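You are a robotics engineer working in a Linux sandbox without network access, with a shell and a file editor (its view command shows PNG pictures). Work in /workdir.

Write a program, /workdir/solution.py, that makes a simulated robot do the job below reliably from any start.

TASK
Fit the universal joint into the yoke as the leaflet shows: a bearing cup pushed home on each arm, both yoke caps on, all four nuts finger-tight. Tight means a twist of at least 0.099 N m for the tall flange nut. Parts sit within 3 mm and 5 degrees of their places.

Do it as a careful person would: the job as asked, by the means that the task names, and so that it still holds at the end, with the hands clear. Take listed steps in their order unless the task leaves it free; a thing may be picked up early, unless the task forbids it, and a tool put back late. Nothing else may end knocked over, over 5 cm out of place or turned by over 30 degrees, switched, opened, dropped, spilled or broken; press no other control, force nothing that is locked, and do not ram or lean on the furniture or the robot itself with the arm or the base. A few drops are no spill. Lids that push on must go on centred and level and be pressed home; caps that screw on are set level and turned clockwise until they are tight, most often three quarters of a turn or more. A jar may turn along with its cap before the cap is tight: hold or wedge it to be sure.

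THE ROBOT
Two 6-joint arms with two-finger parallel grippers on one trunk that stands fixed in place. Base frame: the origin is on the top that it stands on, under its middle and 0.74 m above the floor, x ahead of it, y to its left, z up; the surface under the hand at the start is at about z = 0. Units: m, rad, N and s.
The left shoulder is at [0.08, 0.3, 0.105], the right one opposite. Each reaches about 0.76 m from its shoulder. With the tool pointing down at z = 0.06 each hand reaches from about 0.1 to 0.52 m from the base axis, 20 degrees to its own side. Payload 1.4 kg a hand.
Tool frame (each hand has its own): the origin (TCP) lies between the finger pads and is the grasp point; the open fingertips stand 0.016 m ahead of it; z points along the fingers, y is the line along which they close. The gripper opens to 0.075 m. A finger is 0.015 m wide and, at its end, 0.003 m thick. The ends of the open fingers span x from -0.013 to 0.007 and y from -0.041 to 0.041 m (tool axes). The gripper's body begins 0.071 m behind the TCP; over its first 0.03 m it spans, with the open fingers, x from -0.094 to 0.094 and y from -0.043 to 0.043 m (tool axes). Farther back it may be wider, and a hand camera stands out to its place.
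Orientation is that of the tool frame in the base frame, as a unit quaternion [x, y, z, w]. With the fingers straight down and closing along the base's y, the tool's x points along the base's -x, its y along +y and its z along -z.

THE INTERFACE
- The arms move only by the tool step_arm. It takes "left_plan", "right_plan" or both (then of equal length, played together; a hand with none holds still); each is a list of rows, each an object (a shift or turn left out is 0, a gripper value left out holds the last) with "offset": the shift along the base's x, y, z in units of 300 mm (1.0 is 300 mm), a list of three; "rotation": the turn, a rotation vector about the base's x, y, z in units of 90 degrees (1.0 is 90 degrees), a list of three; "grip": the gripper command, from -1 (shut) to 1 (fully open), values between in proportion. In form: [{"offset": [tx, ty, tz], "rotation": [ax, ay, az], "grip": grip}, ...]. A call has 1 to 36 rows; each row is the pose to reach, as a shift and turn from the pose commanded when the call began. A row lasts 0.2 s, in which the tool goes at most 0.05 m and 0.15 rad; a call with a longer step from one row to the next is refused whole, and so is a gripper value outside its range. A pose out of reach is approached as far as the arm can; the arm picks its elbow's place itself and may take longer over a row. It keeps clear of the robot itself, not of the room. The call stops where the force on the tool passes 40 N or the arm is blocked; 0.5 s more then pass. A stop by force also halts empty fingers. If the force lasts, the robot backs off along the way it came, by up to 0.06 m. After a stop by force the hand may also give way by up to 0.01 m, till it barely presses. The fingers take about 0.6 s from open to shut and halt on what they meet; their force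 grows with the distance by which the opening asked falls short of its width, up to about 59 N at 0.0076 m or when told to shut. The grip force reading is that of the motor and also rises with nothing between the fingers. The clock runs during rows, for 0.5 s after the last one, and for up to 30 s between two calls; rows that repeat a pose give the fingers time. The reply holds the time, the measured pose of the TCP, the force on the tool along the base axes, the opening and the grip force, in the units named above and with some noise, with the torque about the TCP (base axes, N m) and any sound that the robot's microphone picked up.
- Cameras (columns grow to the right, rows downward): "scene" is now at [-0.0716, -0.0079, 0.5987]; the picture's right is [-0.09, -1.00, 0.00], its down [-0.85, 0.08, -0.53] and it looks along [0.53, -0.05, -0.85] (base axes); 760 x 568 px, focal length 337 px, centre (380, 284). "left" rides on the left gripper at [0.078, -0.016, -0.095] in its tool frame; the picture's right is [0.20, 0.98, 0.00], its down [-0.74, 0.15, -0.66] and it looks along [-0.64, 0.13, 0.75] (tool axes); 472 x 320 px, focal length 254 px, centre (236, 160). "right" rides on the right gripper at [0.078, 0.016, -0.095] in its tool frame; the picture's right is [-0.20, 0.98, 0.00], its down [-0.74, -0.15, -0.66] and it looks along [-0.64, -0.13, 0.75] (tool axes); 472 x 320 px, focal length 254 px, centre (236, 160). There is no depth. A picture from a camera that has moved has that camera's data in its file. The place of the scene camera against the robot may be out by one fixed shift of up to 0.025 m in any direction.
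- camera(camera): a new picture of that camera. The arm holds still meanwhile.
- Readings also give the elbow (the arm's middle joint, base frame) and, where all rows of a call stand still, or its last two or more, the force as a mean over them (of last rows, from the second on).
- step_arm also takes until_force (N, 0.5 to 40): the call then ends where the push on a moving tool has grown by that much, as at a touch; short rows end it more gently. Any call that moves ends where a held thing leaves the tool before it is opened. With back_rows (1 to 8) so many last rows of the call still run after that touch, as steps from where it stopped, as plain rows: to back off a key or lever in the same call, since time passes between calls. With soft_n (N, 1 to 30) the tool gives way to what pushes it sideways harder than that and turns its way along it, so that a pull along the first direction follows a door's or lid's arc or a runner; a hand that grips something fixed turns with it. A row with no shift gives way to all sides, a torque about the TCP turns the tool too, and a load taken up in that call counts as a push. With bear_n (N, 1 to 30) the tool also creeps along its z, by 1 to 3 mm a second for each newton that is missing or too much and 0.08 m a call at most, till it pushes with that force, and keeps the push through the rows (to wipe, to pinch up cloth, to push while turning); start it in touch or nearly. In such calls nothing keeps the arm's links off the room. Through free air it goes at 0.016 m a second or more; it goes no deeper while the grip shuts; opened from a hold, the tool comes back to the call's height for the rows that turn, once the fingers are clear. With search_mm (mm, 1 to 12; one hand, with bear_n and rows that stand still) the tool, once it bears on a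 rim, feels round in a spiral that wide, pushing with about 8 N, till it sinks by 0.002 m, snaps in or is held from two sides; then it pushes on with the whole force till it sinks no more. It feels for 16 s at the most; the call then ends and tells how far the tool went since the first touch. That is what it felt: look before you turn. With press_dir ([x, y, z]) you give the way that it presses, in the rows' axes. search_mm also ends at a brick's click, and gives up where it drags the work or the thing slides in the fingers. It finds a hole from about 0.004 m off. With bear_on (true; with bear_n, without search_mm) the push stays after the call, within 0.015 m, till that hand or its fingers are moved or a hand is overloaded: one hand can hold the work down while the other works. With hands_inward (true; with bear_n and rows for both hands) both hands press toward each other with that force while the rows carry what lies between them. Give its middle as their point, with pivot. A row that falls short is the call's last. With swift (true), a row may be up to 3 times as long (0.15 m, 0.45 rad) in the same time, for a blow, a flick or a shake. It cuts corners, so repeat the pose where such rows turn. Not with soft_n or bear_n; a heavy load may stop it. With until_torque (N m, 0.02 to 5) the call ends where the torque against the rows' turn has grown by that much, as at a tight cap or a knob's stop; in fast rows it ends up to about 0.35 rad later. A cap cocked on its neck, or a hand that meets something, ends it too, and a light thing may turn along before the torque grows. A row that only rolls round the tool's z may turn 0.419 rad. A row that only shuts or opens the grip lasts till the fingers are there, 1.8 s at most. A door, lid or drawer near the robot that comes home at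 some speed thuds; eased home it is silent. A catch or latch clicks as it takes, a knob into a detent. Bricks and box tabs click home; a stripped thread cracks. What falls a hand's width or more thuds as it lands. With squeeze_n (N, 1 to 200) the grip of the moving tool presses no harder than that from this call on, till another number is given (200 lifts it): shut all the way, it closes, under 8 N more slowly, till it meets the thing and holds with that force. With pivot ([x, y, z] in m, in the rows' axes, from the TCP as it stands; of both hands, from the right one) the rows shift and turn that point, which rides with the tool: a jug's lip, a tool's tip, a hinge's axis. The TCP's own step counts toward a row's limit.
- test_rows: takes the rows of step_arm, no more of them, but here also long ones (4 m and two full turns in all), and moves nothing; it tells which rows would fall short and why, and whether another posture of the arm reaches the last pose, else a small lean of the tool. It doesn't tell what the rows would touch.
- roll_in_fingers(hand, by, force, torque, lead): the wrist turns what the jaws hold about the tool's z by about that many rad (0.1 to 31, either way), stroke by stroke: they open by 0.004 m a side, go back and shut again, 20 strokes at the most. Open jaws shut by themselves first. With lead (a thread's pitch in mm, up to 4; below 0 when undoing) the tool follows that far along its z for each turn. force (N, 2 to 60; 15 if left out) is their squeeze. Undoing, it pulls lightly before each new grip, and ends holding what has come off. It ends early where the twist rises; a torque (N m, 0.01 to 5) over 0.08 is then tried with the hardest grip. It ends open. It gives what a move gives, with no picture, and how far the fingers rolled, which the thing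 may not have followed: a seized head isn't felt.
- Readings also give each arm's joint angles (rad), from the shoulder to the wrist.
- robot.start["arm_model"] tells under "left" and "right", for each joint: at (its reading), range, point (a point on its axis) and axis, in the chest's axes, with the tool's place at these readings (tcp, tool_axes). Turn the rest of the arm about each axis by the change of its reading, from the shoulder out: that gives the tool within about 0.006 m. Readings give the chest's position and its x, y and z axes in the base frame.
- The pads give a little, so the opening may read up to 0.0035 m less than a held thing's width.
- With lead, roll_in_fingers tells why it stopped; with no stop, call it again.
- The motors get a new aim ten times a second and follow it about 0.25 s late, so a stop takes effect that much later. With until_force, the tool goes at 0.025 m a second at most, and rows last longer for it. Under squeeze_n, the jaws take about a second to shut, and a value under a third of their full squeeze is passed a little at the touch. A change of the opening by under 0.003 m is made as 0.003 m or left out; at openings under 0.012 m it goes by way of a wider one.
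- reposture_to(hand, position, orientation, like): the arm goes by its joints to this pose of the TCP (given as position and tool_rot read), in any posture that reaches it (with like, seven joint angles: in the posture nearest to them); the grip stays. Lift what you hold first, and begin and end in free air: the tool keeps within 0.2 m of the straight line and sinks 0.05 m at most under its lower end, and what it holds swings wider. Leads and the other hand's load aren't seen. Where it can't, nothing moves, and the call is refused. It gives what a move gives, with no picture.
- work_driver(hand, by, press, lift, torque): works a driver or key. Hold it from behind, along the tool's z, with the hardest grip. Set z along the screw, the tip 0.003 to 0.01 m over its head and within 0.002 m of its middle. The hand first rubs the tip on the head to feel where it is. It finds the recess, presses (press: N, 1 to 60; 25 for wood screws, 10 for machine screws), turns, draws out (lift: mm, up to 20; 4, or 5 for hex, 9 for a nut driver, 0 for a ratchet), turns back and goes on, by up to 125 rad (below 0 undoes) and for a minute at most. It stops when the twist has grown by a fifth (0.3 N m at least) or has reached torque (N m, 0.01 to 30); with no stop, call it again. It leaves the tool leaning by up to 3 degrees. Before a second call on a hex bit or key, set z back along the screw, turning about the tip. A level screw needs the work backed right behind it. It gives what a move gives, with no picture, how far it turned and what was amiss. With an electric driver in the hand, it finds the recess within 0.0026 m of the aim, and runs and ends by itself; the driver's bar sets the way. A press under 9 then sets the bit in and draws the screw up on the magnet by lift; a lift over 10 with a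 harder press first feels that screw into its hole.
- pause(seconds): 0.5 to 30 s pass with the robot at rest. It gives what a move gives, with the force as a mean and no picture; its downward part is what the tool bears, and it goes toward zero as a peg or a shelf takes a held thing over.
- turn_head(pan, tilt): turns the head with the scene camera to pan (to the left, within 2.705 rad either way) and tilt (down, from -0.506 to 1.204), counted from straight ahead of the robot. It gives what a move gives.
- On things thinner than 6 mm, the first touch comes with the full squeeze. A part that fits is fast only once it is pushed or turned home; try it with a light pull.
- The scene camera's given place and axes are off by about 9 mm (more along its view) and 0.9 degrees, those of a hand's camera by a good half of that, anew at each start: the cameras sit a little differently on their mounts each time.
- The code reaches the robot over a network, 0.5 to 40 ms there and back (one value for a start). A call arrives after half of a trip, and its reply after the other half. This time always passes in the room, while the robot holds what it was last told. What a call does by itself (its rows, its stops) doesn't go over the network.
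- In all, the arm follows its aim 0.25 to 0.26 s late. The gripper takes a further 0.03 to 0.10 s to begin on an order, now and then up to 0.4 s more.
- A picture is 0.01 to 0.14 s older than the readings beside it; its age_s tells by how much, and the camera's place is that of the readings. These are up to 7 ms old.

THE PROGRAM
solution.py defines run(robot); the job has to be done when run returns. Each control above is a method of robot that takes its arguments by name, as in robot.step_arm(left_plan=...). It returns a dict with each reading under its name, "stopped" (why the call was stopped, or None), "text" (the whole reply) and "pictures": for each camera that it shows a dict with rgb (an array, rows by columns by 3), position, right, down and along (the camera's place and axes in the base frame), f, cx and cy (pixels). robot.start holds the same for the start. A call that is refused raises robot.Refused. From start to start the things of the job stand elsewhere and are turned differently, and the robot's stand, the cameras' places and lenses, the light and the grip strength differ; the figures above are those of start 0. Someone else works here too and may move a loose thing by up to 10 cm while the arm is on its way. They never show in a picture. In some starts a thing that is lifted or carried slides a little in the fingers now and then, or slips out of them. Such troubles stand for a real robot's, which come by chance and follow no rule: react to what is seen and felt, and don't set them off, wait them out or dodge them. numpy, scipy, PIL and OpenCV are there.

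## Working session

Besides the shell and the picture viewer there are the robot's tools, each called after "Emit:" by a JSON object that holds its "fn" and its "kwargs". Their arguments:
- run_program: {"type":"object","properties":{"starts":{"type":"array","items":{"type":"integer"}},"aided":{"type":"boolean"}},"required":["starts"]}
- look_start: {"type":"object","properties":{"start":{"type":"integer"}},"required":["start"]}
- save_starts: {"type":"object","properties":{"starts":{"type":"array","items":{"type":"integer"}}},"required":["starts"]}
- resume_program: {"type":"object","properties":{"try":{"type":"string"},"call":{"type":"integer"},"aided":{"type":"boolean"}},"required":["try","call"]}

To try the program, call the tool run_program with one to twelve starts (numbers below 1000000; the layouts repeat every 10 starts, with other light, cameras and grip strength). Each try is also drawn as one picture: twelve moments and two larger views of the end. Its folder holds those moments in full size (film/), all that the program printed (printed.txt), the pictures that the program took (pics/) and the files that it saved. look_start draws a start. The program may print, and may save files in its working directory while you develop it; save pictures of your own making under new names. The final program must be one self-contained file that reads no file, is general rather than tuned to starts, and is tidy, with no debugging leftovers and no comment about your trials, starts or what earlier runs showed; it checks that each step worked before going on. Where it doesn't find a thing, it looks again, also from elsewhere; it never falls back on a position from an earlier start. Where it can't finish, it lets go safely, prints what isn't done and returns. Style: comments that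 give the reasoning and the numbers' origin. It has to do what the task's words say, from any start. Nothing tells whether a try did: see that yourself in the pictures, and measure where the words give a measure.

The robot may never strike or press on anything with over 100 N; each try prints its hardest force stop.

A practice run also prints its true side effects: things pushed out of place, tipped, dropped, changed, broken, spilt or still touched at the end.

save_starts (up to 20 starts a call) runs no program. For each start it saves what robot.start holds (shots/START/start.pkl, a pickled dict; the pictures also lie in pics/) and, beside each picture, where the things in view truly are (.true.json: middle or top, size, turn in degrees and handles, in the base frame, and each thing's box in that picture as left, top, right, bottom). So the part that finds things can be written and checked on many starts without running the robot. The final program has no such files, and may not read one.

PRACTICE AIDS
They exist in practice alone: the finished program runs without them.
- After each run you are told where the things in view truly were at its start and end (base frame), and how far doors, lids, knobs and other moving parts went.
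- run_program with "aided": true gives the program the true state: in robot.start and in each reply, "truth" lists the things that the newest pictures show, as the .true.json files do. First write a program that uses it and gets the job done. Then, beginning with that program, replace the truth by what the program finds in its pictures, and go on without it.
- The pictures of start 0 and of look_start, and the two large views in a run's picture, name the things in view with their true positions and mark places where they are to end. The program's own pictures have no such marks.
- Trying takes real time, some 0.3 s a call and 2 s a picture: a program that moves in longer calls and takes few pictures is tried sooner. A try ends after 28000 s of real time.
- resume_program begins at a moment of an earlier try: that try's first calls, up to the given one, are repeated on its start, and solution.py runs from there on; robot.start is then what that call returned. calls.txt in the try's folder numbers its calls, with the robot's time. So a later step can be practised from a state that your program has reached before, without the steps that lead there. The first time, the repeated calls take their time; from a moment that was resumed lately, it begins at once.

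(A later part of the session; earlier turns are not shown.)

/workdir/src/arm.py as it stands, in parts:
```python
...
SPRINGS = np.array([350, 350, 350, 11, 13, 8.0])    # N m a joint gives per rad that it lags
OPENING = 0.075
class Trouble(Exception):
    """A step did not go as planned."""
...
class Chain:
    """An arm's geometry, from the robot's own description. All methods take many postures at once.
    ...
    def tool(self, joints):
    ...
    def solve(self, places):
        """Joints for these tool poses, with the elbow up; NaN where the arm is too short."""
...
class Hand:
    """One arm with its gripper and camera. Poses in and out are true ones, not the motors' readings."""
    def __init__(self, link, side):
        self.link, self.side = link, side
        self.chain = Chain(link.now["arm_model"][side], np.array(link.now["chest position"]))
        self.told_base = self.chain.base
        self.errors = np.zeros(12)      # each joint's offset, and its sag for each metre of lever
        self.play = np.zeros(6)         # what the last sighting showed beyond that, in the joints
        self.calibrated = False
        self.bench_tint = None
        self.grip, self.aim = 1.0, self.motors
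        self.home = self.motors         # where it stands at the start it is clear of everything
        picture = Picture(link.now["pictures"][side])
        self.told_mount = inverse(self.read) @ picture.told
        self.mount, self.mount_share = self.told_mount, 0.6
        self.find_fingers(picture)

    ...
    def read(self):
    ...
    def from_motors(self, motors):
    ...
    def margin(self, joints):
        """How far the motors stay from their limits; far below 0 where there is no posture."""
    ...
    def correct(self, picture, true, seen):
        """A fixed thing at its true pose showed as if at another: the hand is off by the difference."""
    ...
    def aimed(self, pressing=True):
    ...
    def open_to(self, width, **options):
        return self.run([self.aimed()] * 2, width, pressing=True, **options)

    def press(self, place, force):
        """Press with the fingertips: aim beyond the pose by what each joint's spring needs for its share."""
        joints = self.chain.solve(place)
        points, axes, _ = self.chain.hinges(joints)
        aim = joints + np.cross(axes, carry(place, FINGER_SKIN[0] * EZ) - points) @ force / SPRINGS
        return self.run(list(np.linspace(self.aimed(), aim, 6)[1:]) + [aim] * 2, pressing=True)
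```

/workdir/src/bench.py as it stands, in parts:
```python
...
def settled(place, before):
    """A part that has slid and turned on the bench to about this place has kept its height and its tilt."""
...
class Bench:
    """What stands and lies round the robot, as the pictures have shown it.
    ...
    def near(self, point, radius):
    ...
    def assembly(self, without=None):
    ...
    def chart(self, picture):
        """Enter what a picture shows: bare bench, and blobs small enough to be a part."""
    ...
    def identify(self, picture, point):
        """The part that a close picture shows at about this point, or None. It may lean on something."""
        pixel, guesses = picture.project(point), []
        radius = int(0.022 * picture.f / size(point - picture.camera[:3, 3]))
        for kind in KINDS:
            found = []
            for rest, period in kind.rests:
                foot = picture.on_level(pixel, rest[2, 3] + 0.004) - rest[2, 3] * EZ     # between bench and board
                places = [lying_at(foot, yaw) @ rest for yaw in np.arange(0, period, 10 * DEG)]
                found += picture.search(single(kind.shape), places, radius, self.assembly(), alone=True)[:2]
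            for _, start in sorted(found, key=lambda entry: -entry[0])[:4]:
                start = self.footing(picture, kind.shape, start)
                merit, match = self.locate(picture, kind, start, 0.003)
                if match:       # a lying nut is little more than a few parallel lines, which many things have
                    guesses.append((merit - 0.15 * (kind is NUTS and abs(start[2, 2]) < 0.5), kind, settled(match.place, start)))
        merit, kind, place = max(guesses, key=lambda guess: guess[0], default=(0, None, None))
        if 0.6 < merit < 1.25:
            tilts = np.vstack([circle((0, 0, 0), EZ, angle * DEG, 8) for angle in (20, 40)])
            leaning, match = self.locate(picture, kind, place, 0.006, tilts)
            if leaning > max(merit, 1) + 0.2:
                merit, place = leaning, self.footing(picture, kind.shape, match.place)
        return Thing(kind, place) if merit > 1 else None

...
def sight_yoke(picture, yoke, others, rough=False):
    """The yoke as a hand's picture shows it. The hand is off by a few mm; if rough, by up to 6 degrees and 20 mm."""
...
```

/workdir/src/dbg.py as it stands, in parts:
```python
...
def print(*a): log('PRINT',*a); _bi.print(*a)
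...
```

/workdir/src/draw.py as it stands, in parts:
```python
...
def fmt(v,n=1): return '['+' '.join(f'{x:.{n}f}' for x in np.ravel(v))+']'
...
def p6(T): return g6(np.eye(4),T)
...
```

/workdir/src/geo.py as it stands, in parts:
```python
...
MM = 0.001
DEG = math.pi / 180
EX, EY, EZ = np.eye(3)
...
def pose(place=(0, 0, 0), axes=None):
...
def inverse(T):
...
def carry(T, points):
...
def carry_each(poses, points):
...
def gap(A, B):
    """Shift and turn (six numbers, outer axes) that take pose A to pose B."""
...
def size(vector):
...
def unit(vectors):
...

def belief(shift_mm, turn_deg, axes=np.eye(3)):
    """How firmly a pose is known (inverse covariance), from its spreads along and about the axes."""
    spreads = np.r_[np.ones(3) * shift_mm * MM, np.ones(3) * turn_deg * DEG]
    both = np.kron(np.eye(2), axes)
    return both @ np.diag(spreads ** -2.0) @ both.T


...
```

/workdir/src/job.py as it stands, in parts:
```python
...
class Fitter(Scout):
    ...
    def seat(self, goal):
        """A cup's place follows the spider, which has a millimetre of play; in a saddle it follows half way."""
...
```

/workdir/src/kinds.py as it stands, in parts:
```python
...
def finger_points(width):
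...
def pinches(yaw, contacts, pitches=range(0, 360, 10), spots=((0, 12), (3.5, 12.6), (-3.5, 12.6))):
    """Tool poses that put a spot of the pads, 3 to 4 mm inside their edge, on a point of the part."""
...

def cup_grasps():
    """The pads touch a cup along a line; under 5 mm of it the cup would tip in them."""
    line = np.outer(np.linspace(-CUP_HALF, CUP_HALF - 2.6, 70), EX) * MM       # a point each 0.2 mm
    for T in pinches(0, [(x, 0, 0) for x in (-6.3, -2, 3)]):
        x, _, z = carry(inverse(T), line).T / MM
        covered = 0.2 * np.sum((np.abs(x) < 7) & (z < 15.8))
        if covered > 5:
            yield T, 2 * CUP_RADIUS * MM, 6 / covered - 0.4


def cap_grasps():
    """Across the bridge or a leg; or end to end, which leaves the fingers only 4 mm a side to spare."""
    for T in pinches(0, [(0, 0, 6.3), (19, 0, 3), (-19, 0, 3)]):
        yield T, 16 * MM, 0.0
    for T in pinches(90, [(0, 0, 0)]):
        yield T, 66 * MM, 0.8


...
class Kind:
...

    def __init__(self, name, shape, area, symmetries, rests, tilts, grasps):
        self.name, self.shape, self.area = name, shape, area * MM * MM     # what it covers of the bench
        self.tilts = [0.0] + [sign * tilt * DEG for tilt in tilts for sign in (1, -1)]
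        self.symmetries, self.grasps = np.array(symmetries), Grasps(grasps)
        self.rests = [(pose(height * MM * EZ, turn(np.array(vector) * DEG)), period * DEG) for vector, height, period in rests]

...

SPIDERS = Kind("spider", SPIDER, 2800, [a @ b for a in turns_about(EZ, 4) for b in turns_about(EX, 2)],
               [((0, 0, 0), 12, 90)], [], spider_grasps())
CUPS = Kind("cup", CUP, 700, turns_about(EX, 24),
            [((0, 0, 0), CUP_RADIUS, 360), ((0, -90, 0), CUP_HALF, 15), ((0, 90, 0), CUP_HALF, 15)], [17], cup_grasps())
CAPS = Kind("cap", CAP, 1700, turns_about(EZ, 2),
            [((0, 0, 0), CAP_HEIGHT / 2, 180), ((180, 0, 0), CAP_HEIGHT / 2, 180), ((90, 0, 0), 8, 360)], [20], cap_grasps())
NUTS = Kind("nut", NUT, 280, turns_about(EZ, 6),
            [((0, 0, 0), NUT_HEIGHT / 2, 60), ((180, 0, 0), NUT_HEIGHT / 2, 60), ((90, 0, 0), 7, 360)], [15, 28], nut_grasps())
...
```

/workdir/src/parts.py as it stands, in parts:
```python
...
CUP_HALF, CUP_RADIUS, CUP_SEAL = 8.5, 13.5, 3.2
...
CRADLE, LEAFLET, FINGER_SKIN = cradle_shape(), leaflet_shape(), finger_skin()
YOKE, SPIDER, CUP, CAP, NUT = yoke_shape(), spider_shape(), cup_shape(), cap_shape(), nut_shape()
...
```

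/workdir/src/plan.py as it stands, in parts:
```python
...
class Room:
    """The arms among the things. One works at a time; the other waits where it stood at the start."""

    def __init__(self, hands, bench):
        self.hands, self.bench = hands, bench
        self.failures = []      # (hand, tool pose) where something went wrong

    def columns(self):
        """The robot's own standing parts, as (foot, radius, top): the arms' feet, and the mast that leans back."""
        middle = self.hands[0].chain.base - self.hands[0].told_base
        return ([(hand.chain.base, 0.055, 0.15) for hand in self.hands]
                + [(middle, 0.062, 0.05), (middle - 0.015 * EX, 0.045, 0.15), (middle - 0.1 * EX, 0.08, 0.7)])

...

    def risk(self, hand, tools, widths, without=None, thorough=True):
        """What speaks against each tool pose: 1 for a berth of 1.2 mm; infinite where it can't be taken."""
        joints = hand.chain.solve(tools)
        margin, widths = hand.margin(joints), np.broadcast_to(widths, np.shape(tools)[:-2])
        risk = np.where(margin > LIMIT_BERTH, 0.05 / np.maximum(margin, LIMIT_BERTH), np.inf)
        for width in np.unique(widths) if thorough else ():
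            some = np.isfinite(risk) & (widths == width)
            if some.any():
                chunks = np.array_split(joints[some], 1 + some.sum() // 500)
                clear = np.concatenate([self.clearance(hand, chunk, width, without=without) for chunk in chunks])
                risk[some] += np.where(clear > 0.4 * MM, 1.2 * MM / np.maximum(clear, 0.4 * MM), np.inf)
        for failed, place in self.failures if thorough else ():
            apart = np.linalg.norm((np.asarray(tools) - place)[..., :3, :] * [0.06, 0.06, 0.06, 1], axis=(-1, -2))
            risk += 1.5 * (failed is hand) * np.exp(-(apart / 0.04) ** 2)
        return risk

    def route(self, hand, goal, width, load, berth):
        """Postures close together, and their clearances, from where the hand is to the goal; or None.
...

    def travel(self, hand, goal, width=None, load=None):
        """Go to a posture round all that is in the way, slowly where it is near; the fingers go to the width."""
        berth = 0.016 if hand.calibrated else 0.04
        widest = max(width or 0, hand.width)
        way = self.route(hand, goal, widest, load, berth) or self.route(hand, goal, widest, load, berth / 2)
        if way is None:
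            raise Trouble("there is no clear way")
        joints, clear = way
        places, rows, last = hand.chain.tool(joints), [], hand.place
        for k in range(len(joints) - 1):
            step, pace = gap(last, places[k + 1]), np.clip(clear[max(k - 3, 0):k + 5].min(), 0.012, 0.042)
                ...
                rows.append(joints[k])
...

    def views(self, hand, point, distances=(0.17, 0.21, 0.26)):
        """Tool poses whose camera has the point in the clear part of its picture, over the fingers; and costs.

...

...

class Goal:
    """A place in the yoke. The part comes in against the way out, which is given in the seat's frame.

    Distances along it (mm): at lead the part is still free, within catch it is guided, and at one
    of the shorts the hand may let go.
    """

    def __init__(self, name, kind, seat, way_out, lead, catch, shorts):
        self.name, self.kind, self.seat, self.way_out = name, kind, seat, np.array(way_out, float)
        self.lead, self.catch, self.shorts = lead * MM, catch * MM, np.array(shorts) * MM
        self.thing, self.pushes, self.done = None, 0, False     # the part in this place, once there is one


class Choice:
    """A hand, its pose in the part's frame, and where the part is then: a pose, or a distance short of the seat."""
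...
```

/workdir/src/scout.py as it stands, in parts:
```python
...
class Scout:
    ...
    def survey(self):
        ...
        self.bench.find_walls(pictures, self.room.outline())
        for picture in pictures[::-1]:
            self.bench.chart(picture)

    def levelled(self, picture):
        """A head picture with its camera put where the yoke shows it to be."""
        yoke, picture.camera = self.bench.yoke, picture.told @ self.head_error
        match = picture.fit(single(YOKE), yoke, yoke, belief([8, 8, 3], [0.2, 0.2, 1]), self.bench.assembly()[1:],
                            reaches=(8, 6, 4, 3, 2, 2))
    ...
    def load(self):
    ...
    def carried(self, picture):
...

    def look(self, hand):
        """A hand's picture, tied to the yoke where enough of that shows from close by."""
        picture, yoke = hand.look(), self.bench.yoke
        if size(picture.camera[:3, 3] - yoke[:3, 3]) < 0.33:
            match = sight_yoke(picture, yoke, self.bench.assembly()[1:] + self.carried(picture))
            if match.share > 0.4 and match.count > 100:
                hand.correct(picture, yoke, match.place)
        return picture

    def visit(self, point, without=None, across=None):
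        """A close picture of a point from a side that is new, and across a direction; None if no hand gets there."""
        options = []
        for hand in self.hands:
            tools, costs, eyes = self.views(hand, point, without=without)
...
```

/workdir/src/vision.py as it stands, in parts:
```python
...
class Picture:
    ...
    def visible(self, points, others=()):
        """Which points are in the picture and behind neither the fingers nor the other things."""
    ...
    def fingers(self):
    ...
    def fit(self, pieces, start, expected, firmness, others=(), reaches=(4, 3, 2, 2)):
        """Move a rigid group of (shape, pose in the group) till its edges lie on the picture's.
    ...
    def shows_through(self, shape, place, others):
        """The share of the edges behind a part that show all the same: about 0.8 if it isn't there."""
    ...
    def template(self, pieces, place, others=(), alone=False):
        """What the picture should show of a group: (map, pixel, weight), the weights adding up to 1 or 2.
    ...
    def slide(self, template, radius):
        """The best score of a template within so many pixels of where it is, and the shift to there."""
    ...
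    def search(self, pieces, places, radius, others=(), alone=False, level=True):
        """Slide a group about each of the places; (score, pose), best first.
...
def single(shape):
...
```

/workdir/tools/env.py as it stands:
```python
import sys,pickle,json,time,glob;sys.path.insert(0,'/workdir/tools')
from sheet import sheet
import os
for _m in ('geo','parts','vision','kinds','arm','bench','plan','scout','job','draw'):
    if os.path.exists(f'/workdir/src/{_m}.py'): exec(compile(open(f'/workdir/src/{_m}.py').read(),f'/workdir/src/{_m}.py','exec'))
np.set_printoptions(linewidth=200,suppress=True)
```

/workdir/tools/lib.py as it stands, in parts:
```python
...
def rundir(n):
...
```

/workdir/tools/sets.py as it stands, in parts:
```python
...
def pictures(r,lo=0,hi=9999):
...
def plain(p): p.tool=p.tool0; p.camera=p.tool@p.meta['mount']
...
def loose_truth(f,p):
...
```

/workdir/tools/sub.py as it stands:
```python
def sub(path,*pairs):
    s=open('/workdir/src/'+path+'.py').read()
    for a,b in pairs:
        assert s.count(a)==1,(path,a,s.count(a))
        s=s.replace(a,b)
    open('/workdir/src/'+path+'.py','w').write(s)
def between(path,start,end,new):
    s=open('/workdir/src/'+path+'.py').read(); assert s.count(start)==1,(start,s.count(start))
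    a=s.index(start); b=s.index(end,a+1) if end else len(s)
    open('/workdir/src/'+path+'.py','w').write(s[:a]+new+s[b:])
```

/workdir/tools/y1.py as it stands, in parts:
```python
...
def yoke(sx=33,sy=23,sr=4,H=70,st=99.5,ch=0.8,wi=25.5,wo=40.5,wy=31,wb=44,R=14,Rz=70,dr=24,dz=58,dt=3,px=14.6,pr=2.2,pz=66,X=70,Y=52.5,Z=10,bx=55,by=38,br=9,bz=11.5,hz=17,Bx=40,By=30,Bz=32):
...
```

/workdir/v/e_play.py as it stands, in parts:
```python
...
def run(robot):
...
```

```bash
cd /workdir && python3 -c "
import cv2,numpy as np
a=cv2.imread('v/id_31_4.png');b=cv2.imread('v/id_31_9.png');w=max(a.shape[1],b.shape[1])
cv2.imwrite('v/a.png',np.vstack([np.pad(x,((0,0),(0,w-x.shape[1]),(0,0))) for x in (a,b)]))"
cat > tools/t27.py <<'EOF'
exec(open('/workdir/tools/lib.py').read());exec(open('/workdir/tools/sets.py').read())
_l=Bench.locate
def loc(s,p,k,place,radius,tilts=()):
    m,ma=_l(s,p,k,place,radius,tilts); print('   ',k.name,len(tilts),p6(place),f'{m:.2f}',ma and (round(ma.share,2),ma.count,p6(ma.place))); return m,ma
Bench.locate=loc
for r,n,c in eval(sys.argv[1]):
    for f,p in pictures(r,n,n):
        print(r,n); f.bench.identify(p,np.r_[c,8]*MM)
EOF
python3 tools/t27.py "[('31_4',340,(74,-76)),('31_4',472,(170,-32)),('31_9',444,(171,-43))]" | grep -v "nut\|spider"
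```

```text
31_4 340
    cap 0 [55.6 -75.7 9.5 31.3 177.3 0.0] 0.67 (0.34, 107, '[52.9 -74.9 10.8 39.8 175.4 0.1]')
    cap 0 [49.5 -102.7 9.5 173.9 46.6 0.0] 0.72 (0.4, 101, '[52.3 -100.4 8.5 172.4 51.4 0.0]')
    cap 0 [47.0 -80.1 8.0 87.8 -23.5 -23.5] 0.62 (0.34, 99, '[46.7 -76.0 7.8 88.2 -21.2 -21.2]')
    cap 0 [47.2 -76.3 8.0 89.0 -15.7 -15.7] 0.74 (0.42, 96, '[42.4 -72.4 9.7 88.6 -18.7 -18.6]')
    cup 0 [70.6 -83.9 13.3 0.0 0.0 0.0] 1.16 (0.75, 104, '[72.0 -84.1 16.1 -0.0 0.1 0.9]')
    cup 0 [70.3 -82.7 13.3 0.0 0.0 -10.0] 1.19 (0.78, 103, '[72.0 -84.1 16.0 -0.0 0.1 0.5]')
    cup 0 [76.4 -84.8 8.5 7.9 -89.8 7.9] 0.68 (0.44, 104, '[75.2 -85.1 8.6 4.5 -89.7 4.9]')
    cup 0 [77.1 -84.6 8.5 0.0 -90.0 0.0] 0.73 (0.48, 104, '[77.7 -84.3 9.8 3.0 -89.8 3.3]')
    cup 16 [72.0 -84.1 13.3 0.0 0.0 0.5] 1.26 (0.79, 105, '[72.1 -84.1 16.1 18.4 3.5 0.4]')
31_4 472
    cap 0 [145.8 -26.7 8.0 10.7 -122.0 -122.0] 0.71 (0.44, 67, '[148.9 -28.4 8.0 4.7 -125.1 -125.1]')
    cap 0 [154.5 -26.7 8.0 0.0 127.3 127.3] 0.63 (0.34, 75, '[154.7 -29.0 8.1 5.5 124.7 124.6]')
    cap 0 [149.6 -23.7 9.5 179.3 15.7 0.0] 0.60 (0.38, 72, '[144.7 -23.5 9.3 178.5 23.2 -0.0]')
    cap 0 [147.2 -23.9 9.5 0.0 0.0 10.0] 0.61 (0.33, 65, '[146.3 -18.9 9.4 0.0 0.0 14.5]')
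    cup 0 [171.5 -35.9 8.5 -7.9 89.8 7.9] 0.88 (0.58, 107, '[172.8 -35.0 8.0 -4.7 90.0 4.7]')
    cup 0 [171.6 -35.0 8.5 0.0 90.0 0.0] 0.87 (0.59, 105, '[172.7 -35.0 8.5 0.0 90.1 0.0]')
    cup 0 [171.6 -35.0 8.5 0.0 -90.0 0.0] 0.97 (0.72, 100, '[172.7 -35.4 8.2 0.0 -89.9 -0.0]')
    cup 0 [172.1 -35.5 8.5 7.9 -89.8 7.9] 0.90 (0.68, 100, '[172.7 -35.4 8.0 11.0 -89.4 11.0]')
    cup 16 [172.7 -35.4 8.5 -0.0 -90.0 -0.0] 0.93 (0.66, 102, '[170.8 -36.5 9.9 -17.7 -64.8 19.2]')
31_9 444
    cap 0 [157.6 -33.1 8.0 87.8 -23.5 -23.5] 1.24 (0.69, 59, '[154.6 -32.2 6.0 88.4 -22.1 -22.1]')
    cap 0 [161.8 -30.8 8.0 86.0 -31.3 -31.3] 1.04 (0.52, 62, '[157.7 -33.7 6.7 88.5 -22.5 -22.4]')
    cap 0 [161.8 -30.7 9.5 61.6 169.1 0.0] 0.81 (0.48, 63, '[160.1 -29.8 8.7 -61.1 -169.2 0.0]')
    cap 0 [159.8 -32.4 9.5 46.6 173.9 0.0] 0.83 (0.37, 64, '[156.4 -34.8 9.2 44.3 174.4 1.0]')
    cup 0 [170.5 -41.6 13.3 -0.0 -0.0 -120.0] 1.14 (0.67, 100, '[169.8 -41.4 14.3 0.7 0.4 -119.2]')
    cup 0 [170.4 -41.1 13.3 -0.0 -0.0 -110.0] 1.15 (0.68, 99, '[169.8 -41.4 14.3 0.7 0.3 -119.1]')
    cup 0 [173.3 -37.9 8.5 0.0 -90.0 0.0] 0.57 (0.34, 102, '[173.2 -38.0 8.4 3.2 -90.0 3.1]')
    cup 0 [171.9 -37.6 8.5 7.9 -89.8 7.9] 0.61 (0.39, 99, '[172.3 -37.1 9.3 4.7 -89.9 4.7]')
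    cap 16 [154.6 -32.2 8.0 88.0 -22.1 -22.1] 1.00 (0.53, 65, '[157.9 -33.3 8.4 100.0 -9.7 -35.4]')
```

View /workdir/v/a.png

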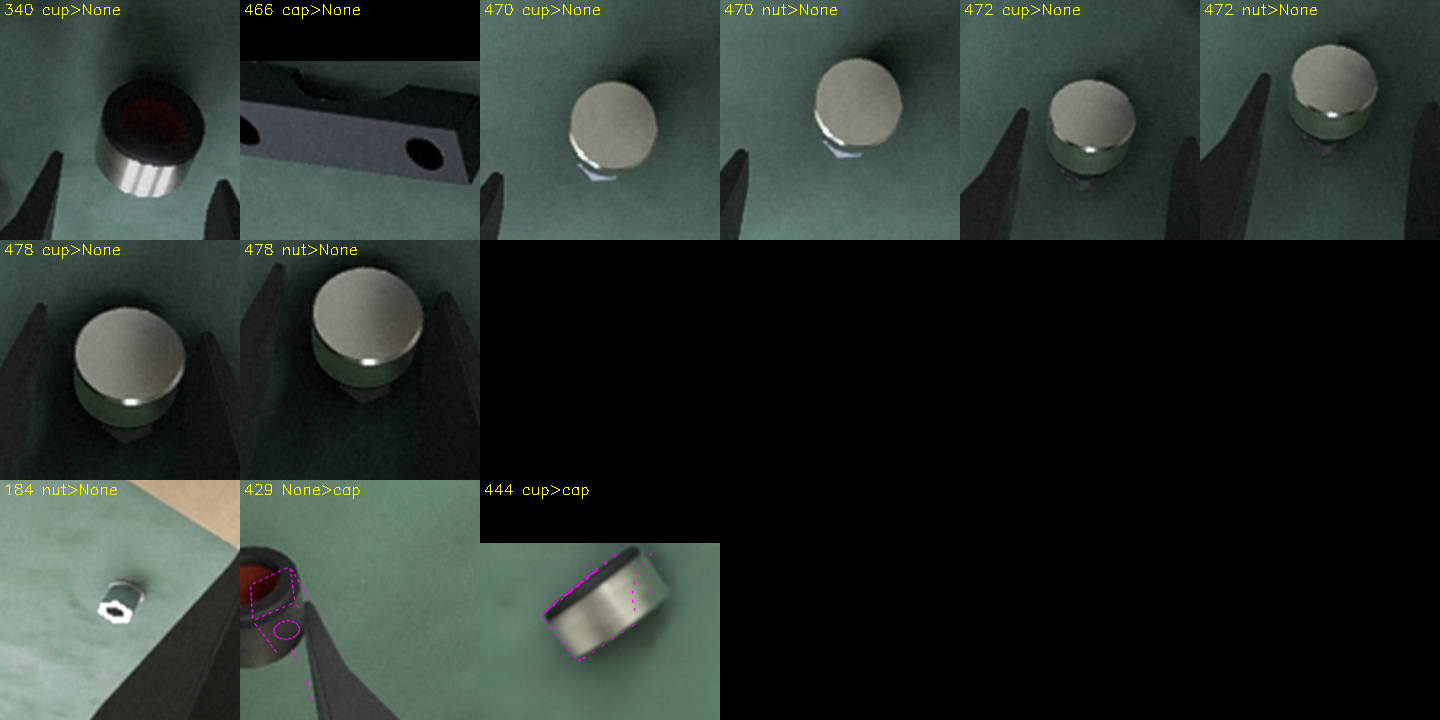

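```bash
cd /workdir && python3 - <<'EOF'
exec(open('/workdir/tools/sub.py').read())
sub('bench',('''                if match:       # a lying nut is little more than a few parallel lines, which many things have
                    guesses.append((merit - 0.15 * (kind is NUTS and abs(start[2, 2]) < 0.5), kind, settled(match.place, start)))
''','''                if match:       # a part that is half hidden, or a lying nut, is a few lines that many things have
                    merit -= 0.5 * np.mean(~picture.visible(carry(start, kind.shape.corners), self.assembly()))
                    merit -= 0.15 * (kind is NUTS and abs(start[2, 2]) < 0.5)
                    guesses.append((merit, kind, settled(match.place, start)))
'''))
EOF
cat > tools/t28.py <<'EOF'
exec(open('/workdir/tools/lib.py').read());exec(open('/workdir/tools/sets.py').read())
ims=[];lab=[]
for r in sys.argv[1:]:
  last=None
  for f,p in pictures(r,46):
    plain(p); yoke=f.bench.yoke
    if size(p.camera[:3,3]-yoke[:3,3])>0.33 or p.held is not None: continue
    if last is not None and size(gap(last,p.tool)[:3])<0.02: continue
    last=p.tool; cups=[(c,t) for k,c,t in loose_truth(f,p) if k is CUPS and c[2]>0.05]
    sp=f.goals[0].thing; goals=f.goals[1:5]
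    there=[next((c for c,t in cups if size(c-g.seat[:3,3])<0.018),None) for g in goals]
    m=sight_yoke(p,yoke,[(SPIDER,sp.place)]+[(CUP,g.seat) for g,c in zip(goals,there) if c is not None])
    if m.share<0.6 or m.count<60: continue
    p.camera=yoke@inverse(m.place)@p.camera
    for g,c in zip(goals,there):
        ray=g.seat[:3,3]-p.camera[:3,3]
        others=[(YOKE,yoke),(SPIDER,sp.place)]+[(CUP,h.seat) for h,e in zip(goals,there) if e is not None and h is not g]
        if size(ray)>0.24 or p.visible(carry(g.seat,CUP.corners[CUP.corners@g.seat[2,:3]>0]),others).mean()<0.6: continue
        firm=belief([3,0.7,0.7],[1.5,2.5,1.5],g.seat[:3,:3])
        st=[s for _,s in p.search(single(CUP),[g.seat@pose(-d*MM*EX) for d in np.arange(0,14,1.5)],2,others)[:3]]
        if not st: continue
        b=max((p.fit(single(CUP),s,s,firm,others,reaches=(3,2,2)) for s in st),key=lambda m:m.share)
        th=p.shows_through(CUP,b.place,others); sc=p.slide(p.template(single(CUP),b.place,others),0)[0]
        print(r,p.n,g.name[15:].ljust(16),'THERE' if c is not None else 'empty',f'along {abs(unit(ray)@g.seat[:3,0]):.2f} down {-unit(ray)[2]:.2f} share {b.share:.2f} n{b.count} through {th:.2f} score {sc:.2f} diff {b.share-th:.2f} out {-(inverse(g.seat)@b.place)[0,3]*1e3:.1f}',f'true {-carry(inverse(g.seat),c)[0]*1e3:.1f}' if c is not None else '')
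EOF
(python3 tools/t28.py 31_4 > v/o4.txt 2>&1 & python3 tools/t28.py 31_9 > v/o9.txt 2>&1; wait); cat v/o4.txt v/o9.txt | grep THERE; cat v/o4.txt v/o9.txt | grep -c empty;  cat v/o4.txt v/o9.txt | grep empty | awk '{for(i=1;i<=NF;i++) if($i=="diff") print $(i+1),$0}' | sort -rn | head -8
```

```text
31_4 168 first saddle     THERE along 0.05 down 0.90 share 0.81 n91 through 0.48 score 0.27 diff 0.34 out 14.3 true 13.7
31_4 297 second saddle    THERE along 0.12 down 0.99 share 0.78 n90 through 0.58 score 0.27 diff 0.20 out 5.3 true 5.7
31_4 299 second saddle    THERE along 0.19 down 0.78 share 0.74 n71 through 0.41 score 0.32 diff 0.33 out 5.5 true 5.7
31_4 305 second saddle    THERE along 0.11 down 0.99 share 0.80 n87 through 0.41 score 0.35 diff 0.38 out -1.7 true -1.3
31_4 365 second saddle    THERE along 0.35 down 0.92 share 0.87 n86 through 0.45 score 0.23 diff 0.41 out -1.6 true -1.3
31_4 369 second saddle    THERE along 0.09 down 1.00 share 0.85 n84 through 0.24 score 0.33 diff 0.61 out -1.2 true -1.3
31_4 375 second saddle    THERE along 0.33 down 0.95 share 0.78 n101 through 0.36 score 0.29 diff 0.42 out -0.8 true -1.3
31_4 377 second saddle    THERE along 0.34 down 0.93 share 0.86 n96 through 0.52 score 0.20 diff 0.34 out -1.1 true -1.3
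31_4 417 second saddle    THERE along 0.86 down 0.12 share 0.82 n59 through 0.40 score 0.25 diff 0.42 out -3.3 true -1.3
31_4 419 second saddle    THERE along 0.81 down -0.08 share 0.40 n69 through 0.42 score -0.01 diff -0.01 out 2.8 true -1.3
31_4 462 second saddle    THERE along 0.95 down 0.12 share 0.80 n71 through 0.39 score 0.23 diff 0.41 out -4.0 true -1.3
31_4 466 second saddle    THERE along 0.88 down 0.40 share 0.83 n68 through 0.37 score 0.24 diff 0.47 out -0.2 true -1.3
31_4 540 second saddle    THERE along 0.25 down 0.96 share 0.76 n55 through 0.23 score 0.35 diff 0.53 out -0.8 true -1.3
31_4 540 second free arm  THERE along 0.05 down 0.91 share 0.58 n101 through 0.35 score 0.11 diff 0.23 out 9.8 true 7.7
31_4 542 second saddle    THERE along 0.53 down 0.25 share 0.90 n60 through 0.37 score 0.27 diff 0.53 out 0.6 true -1.3
31_4 542 second free arm  THERE along 0.61 down 0.26 share 0.62 n118 through 0.38 score 0.04 diff 0.24 out 10.5 true 7.7
31_4 548 second free arm  THERE along 0.03 down 0.91 share 0.83 n108 through 0.32 score 0.26 diff 0.50 out 0.6 true 0.7
31_9 121 first saddle     THERE along 0.07 down 0.90 share 0.72 n101 through 0.19 score 0.27 diff 0.53 out 15.2 true 13.7
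31_9 123 first saddle     THERE along 0.44 down 0.41 share 0.67 n57 through 0.65 score 0.05 diff 0.01 out -2.3 true 16.7
31_9 550 first free arm   THERE along 0.04 down 0.99 share 0.89 n114 through 0.29 score 0.31 diff 0.59 out 0.4 true 0.7
31_9 552 first free arm   THERE along 0.22 down 0.60 share 0.84 n66 through 0.33 score 0.18 diff 0.51 out 0.0 true 0.7
31_9 558 first free arm   THERE along 0.07 down 0.99 share 0.84 n112 through 0.31 score 0.29 diff 0.53 out -1.4 true -1.3
31_9 613 first free arm   THERE along 0.43 down 0.83 share 0.72 n58 through 0.44 score 0.39 diff 0.28 out -1.9 true -1.3
31_9 613 second free arm  THERE along 0.11 down 0.91 share 0.77 n110 through 0.24 score 0.34 diff 0.53 out 1.6 true 1.7
31_9 615 first free arm   THERE along 0.83 down 0.42 share 0.94 n49 through 0.39 score 0.43 diff 0.55 out -3.3 true -1.3
31_9 615 second free arm  THERE along 0.66 down 0.56 share 0.86 n105 through 0.31 score 0.21 diff 0.56 out 3.0 true 1.7
124
0.29 31_9 629 second free arm  empty along 0.12 down 0.92 share 0.57 n111 through 0.28 score -0.02 diff 0.29 out 11.5 
0.21 31_9 504 second free arm  empty along 0.29 down 0.92 share 0.55 n25 through 0.33 score -0.08 diff 0.21 out 14.5 
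0.20 31_9 631 first free arm   empty along 0.84 down 0.41 share 0.63 n51 through 0.43 score 0.02 diff 0.20 out 3.6 
0.14 31_9 629 second saddle    empty along 0.50 down 0.82 share 0.56 n79 through 0.41 score -0.06 diff 0.14 out -2.3 
0.14 31_9 514 first saddle     empty along 0.39 down 0.82 share 0.42 n67 through 0.29 score -0.08 diff 0.14 out -0.4 
0.13 31_4 241 first saddle     empty along 0.44 down -0.17 share 0.63 n21 through 0.50 score 0.35 diff 0.13 out -4.1 
0.10 31_9 504 second saddle    empty along 0.06 down 0.89 share 0.61 n81 through 0.51 score 0.05 diff 0.10 out 0.0 
0.09 31_4 176 first saddle     empty along 0.05 down 0.96 share 0.60 n92 through 0.51 score -0.01 diff 0.09 out -0.3 
```

```bash
cd /workdir && cat v/o4.txt v/o9.txt | grep empty | awk '{for(i=1;i<=NF;i++){ if($i=="share") s=$(i+1); if($i=="score") c=$(i+1)}; print s+2*c,$0}' | sort -rn | head -8
```

```text
1.33 31_4 241 first saddle     empty along 0.44 down -0.17 share 0.63 n21 through 0.50 score 0.35 diff 0.13 out -4.1 
0.95 31_9 446 second saddle    empty along 0.11 down 0.35 share 0.53 n60 through 0.75 score 0.21 diff -0.22 out 1.7 
0.78 31_9 448 second saddle    empty along 0.98 down 0.09 share 0.58 n98 through 0.70 score 0.10 diff -0.12 out 2.4 
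0.76 31_9 558 second saddle    empty along 0.03 down 0.97 share 0.70 n45 through 0.73 score 0.03 diff -0.03 out 12.6 
0.71 31_9 504 second saddle    empty along 0.06 down 0.89 share 0.61 n81 through 0.51 score 0.05 diff 0.10 out 0.0 
0.7 31_9 550 second saddle    empty along 0.03 down 0.98 share 0.62 n45 through 0.76 score 0.04 diff -0.14 out 12.2 
0.69 31_4 48 second saddle    empty along 0.73 down 0.48 share 0.57 n107 through 0.90 score 0.06 diff -0.33 out 3.3 
0.68 31_9 476 second saddle    empty along 0.97 down 0.19 share 0.64 n107 through 0.68 score 0.02 diff -0.04 out 5.5 
```

```bash
cd /workdir && python3 - <<'EOF'
exec(open('/workdir/tools/sub.py').read())
sub('geo',('''def belief(''','''def segment_distance(points, a, b):
    along = np.clip(((points - a) * (b - a)).sum(-1, keepdims=True) / (((b - a) ** 2).sum(-1, keepdims=True) + 1e-12), 0, 1)
    return np.linalg.norm(points - a - along * (b - a), axis=-1)


def belief('''))
between('plan','    def columns(self):','    def risk(self','''    def frame(self):
        """The robot's standing parts as rods (end, end, radius): the mast that leans back, and the arms' feet.

        They are 5 mm fuller than what the arm's own control keeps clear of, since it ends a move there.
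        """
        middle = self.hands[0].chain.base - self.hands[0].told_base
        rods = [(middle, (0, 0, -10), (0, 0, 15), 66), (middle, (6, 0, 82), (-35, 0, 162), 34), (middle, (-111, 0, 0), (-132, 0, 700), 92)]
        for hand in self.hands:
            rods += [(hand.chain.base, (6, -76, 42), (6, 76, 42), 43), (hand.chain.base, (0, 0, 60), (0, 0, 105), 50)]
        return [(origin + np.array(a) * MM, origin + np.array(b) * MM, radius * MM) for origin, a, b, radius in rods]

    def outline(self):
        """Balls that cover the robot in a picture, with a berth for what is not known of its pose."""
        balls = [(centre, radius + 0.025) for a, b, radius in self.frame() if b[2] < 0.2 for centre in np.linspace(a, b, 3)]
        for hand in self.hands:
            (centres,), radii = hand.balls(hand.joints)
            balls += zip(centres, radii + 0.04)
        return balls

    def clearance(self, hand, joints, width, load=None, without=None):
        """For each posture: the least distance of the arm, its fingers and a load (shape, pose in the hand)."""
        hinges, _, tools = hand.chain.hinges(np.reshape(joints, (-1, 6)))
        centres, radii = hand.balls(joints, width)
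        skin = finger_points(width)
        if load:
            skin = np.vstack([skin, carry(load[1], load[0].corners[::1 + len(load[0].corners) // 60])])
        points = np.concatenate([carry_each(tools, skin), centres], 1)
        radii = np.r_[np.zeros(len(skin)), radii]
        room = self.bench.distance(points.reshape(-1, 3), without).reshape(points.shape[:2]) - radii
        some = np.r_[0:len(skin):5, len(skin):len(radii) - 4]       # not the upper arm, which starts in its own foot
        own = [segment_distance(points[:, some], a, b) - radius - radii[some] for a, b, radius in self.frame()]
        some, shoulder, elbow = some[:-4], hinges[:, 1, None], hinges[:, 2, None]
        own += [segment_distance(points[:, some], shoulder, end) - radius - radii[some] for end, radius in ((shoulder, 0.053), (elbow, 0.038))]
        other = self.hands[hand is self.hands[0]]
        (theirs,), their_radii = other.balls(other.from_motors(other.home))
        other_arm = np.linalg.norm(centres[:, :, None] - theirs, axis=-1) - radii[len(skin):, None] - their_radii - 0.07
        return np.min([room.min(1), other_arm.min((1, 2))] + [distance.min(1) for distance in own], axis=0)

    def waiting_posture(self, hand):
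        """A hand that starts near the yoke would be in the other's way: it waits turned outward, where there is room."""
        outward = np.sign(hand.chain.base[1]) * np.eye(6)[0]
        options = np.array([hand.motors + angle * DEG * outward for angle in range(0, 60, 10)])
        free = np.cumprod(self.clearance(hand, options, OPENING)[1:] > 0.012).sum()
        away = np.linalg.norm((hand.chain.tool(options) - self.bench.yoke)[:free + 1, :2, 3], axis=1)
        return options[np.minimum(away, 0.33).argmax()]

''')
between('plan','    def travel(self','    def views(self','''    def way(self, hand, goal, width, load):
        berth = 0.016 if hand.calibrated else 0.04
        way = self.route(hand, goal, width, load, berth) or self.route(hand, goal, width, load, berth / 2)
        if way is None:
            raise Trouble("there is no clear way")
        return way

    def follow(self, hand, joints, clear):
        """Go along a way, slowly where things are near."""
        places, rows, last = hand.chain.tool(joints), [], hand.place
        for k in range(len(joints) - 1):
            step, pace = gap(last, places[k + 1]), np.clip(clear[max(k - 3, 0):k + 5].min(), 0.012, 0.042)
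            if size(step[:3]) > pace or size(step[3:]) > 0.138:
                rows.append(joints[k])
                last = places[k]
        ending = hand.run(rows + [joints[-1]] * 2)
        if ending:
            raise Trouble(ending)

    def travel(self, hand, goal, width=None, load=None):
        """Go to a posture round all that is in the way. The fingers go to the width as soon as they have room for it."""
        def room_for_fingers(joints):
            return np.min([self.clearance(hand, joints, one) for one in np.linspace(hand.width, width, 5)], axis=0)

        if width is not None and abs(width - hand.width) > 2 * MM:
            if room_for_fingers(hand.joints)[0] < 5 * MM:
                joints, clear = self.way(hand, goal, hand.width, None)
                count = 1 + np.minimum(room_for_fingers(joints), 0.008).argmax()
                self.follow(hand, joints[:count], clear[:count])
            hand.open_to(width)
        self.follow(hand, *self.way(hand, goal, hand.width, load))

''')
sub('plan',("One works at a time; the other waits where it stood at the start.","One works at a time, while the other waits."))
between('plan','class Goal:','class Choice:','''class Goal:
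    """A place in the yoke. The part comes in against the way out, which is given in the seat's frame.

    Distances along it (mm): at lead the part is still free, within catch it stays when let go, and
    the hand lets go at one of the shorts. On the way in it sways by so many mm along the seat's axes.
    """

    def __init__(self, name, kind, seat, way_out, lead, catch, shorts, sway):
        self.name, self.kind, self.seat, self.way_out = name, kind, seat, np.array(way_out, float)
        self.lead, self.catch, self.shorts, self.sway = lead * MM, catch * MM, np.array(shorts) * MM, np.array(sway) * MM
        self.thing, self.pushes, self.done = None, 0, False     # the part in this place, once there is one


''')
between('arm','    def press(self',None,'''    def press(self, place, force, sway=np.zeros((2, 3)), pressing=True):
        """Go to a pose and press with the fingertips: aim beyond it by what each joint's spring needs for its share.

        On the way the hand goes round an ellipse with the two half-axes of sway, which swells and dies away.
        """
        joints = self.chain.solve(place)
        if self.margin(joints) < -0.02:
            raise Trouble("the place is out of reach")
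        points, axes, _ = self.chain.hinges(joints)
        aim = joints + np.cross(axes, carry(place, FINGER_SKIN[0] * EZ) - points) @ force / SPRINGS
        shares = np.linspace(0, 1, 21 if sway.any() else 6)[1:, None]
        offsets = np.c_[np.sin(5 * math.pi * shares), np.cos(5 * math.pi * shares)] @ sway * np.clip(5 * (1 - shares), 0, 1)
        swaying = np.nan_to_num(self.chain.solve([pose(offset) @ place for offset in offsets]) - joints)
        start = self.aimed(pressing)
        return self.run(list(start + np.minimum(1.3 * shares, 1) * (aim - start) + swaying) + [aim], pressing=pressing)
''')
sub('arm',("return self.run([self.aimed()] * 2, width, pressing=True, **options)","return self.run([self.aimed()], width, pressing=True, **options)"),
 ("        self.home = self.motors         # where it stands at the start it is clear of everything","        self.home = self.motors         # where it waits; at the start it stands clear of everything"))
between('kinds','def cup_grasps','def cap_grasps','''def cup_grasps():
    """The pads touch a cup along a line, which has to be long enough even where the hand is a millimetre off.

    A cup that the camera sees end on shows poorly how it sits in the fingers.
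    """
    line = np.outer(np.linspace(1 - CUP_HALF, CUP_HALF - CUP_SEAL, 65), EX) * MM       # a point each 0.2 mm
    for T in pinches(0, [(x, 0, 0) for x in (-6.3, -4.5, -2, 3)]):
        x, _, z = carry(inverse(T), line).T / MM
        covered = 0.2 * np.sum((np.abs(x) < 6) & (z < 14.8))
        if covered > 3.9:
            end_on = abs(T[0, :3] @ (-0.6, 0, 0.8)) > math.cos(22 * DEG)
            yield T, 2 * CUP_RADIUS * MM, 6 / covered - 0.4 + 0.8 * end_on


''')
sub('kinds',("def __init__(self, name, shape, area, symmetries, rests, tilts, grasps):\n        self.name, self.shape, self.area = name, shape, area * MM * MM     # what it covers of the bench",
 "def __init__(self, name, shape, area, weight, symmetries, rests, tilts, grasps):\n        self.name, self.shape, self.weight = name, shape, weight        # N, from its volume in steel\n        self.area = area * MM * MM      # what it covers of the bench"),
 ("SPIDER, 2800,","SPIDER, 2800, 2.8,"),("CUP, 700,","CUP, 700, 0.5,"),("CAP, 1700,","CAP, 1700, 1.0,"),("NUT, 280,","NUT, 280, 0.1,"))
between('scout','    def look(self, hand):','    def visit(self','''    def look(self, hand):
        """A hand's picture, tied to the yoke where enough of that shows from close by. Wrong fits stay under 0.6."""
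        picture, yoke = hand.look(), self.bench.yoke
        picture.tied = False
        if size(picture.camera[:3, 3] - yoke[:3, 3]) < 0.33:
            expected = picture.tool @ inverse(hand.chain.tool(hand.joints - hand.play)) @ yoke      # by the motors alone
            match = sight_yoke(picture, expected, self.bench.assembly()[1:] + self.carried(picture))
            picture.tied = match.share > 0.62 and match.count > 40
            if picture.tied:
                hand.correct(picture, yoke, match.place)
        return picture

''')
sub('scout',('''        for picture in pictures[::-1]:
            self.bench.chart(picture)
''','''        for picture in pictures[::-1]:
            self.bench.chart(picture)
        for hand in self.hands:
            hand.home = self.room.waiting_posture(hand)
            if size(hand.home - hand.motors) > DEG:
                hand.run([hand.home] * 2)
'''))
EOF
cat > tools/t29.py <<'EOF'
__name__='x'
exec(open('/workdir/tools/t18.py').read())
class Bn:
    def distance(s,p,w=None): return np.ones(len(p))
out=collections.defaultdict(list); rooms={}
for r in ('32_9','32_4'):
    P=pickle.load(open(rundir(r)+'/own.pkl','rb')); hs=[]
    for side,c,m,st in zip(('right','left'),P['chains'],P['mounts'],P['stand']):
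        h=Hand.__new__(Hand); h.chain=Chain.__new__(Chain); h.chain.__dict__.update(c); h.mount=m; h.home=st; h.errors=np.zeros(12); h.play=np.zeros(6); h.told_base=np.array([0.06,0.3*(1 if side=='left' else -1),0]); hs.append(h)
    rooms[r]=Room(hs,Bn())
for r,x,k,why in rec:
    R=rooms[r]; h=R.hands[x['side']=='left']
    if 'meet' in why: out[why].append(R.clearance(h,x['joints'][k],OPENING)[0]*1e3)
for k,v in out.items(): print(k,fmt(np.percentile(v,[0,10,50,75,90,95,100])))
EOF
python3 tools/t29.py
```

```text
Counter({"the arm would meet the robot's body": 492, 'ok': 155, 'the arm would meet the other arm': 22, 'joint 6 at its end (1 is at the shoulder)': 8, 'joint 4, 6 at its end (1 is at the shoulder)': 2, 'joint 4 at its end (1 is at the shoulder)': 1})
the arm would meet the robot's body [-68.6 -16.2 -8.0 -2.7 2.3 6.0 33.9]
the arm would meet the other arm [-66.1 -57.1 -34.1 -28.1 -18.9 -12.6 11.5]
```

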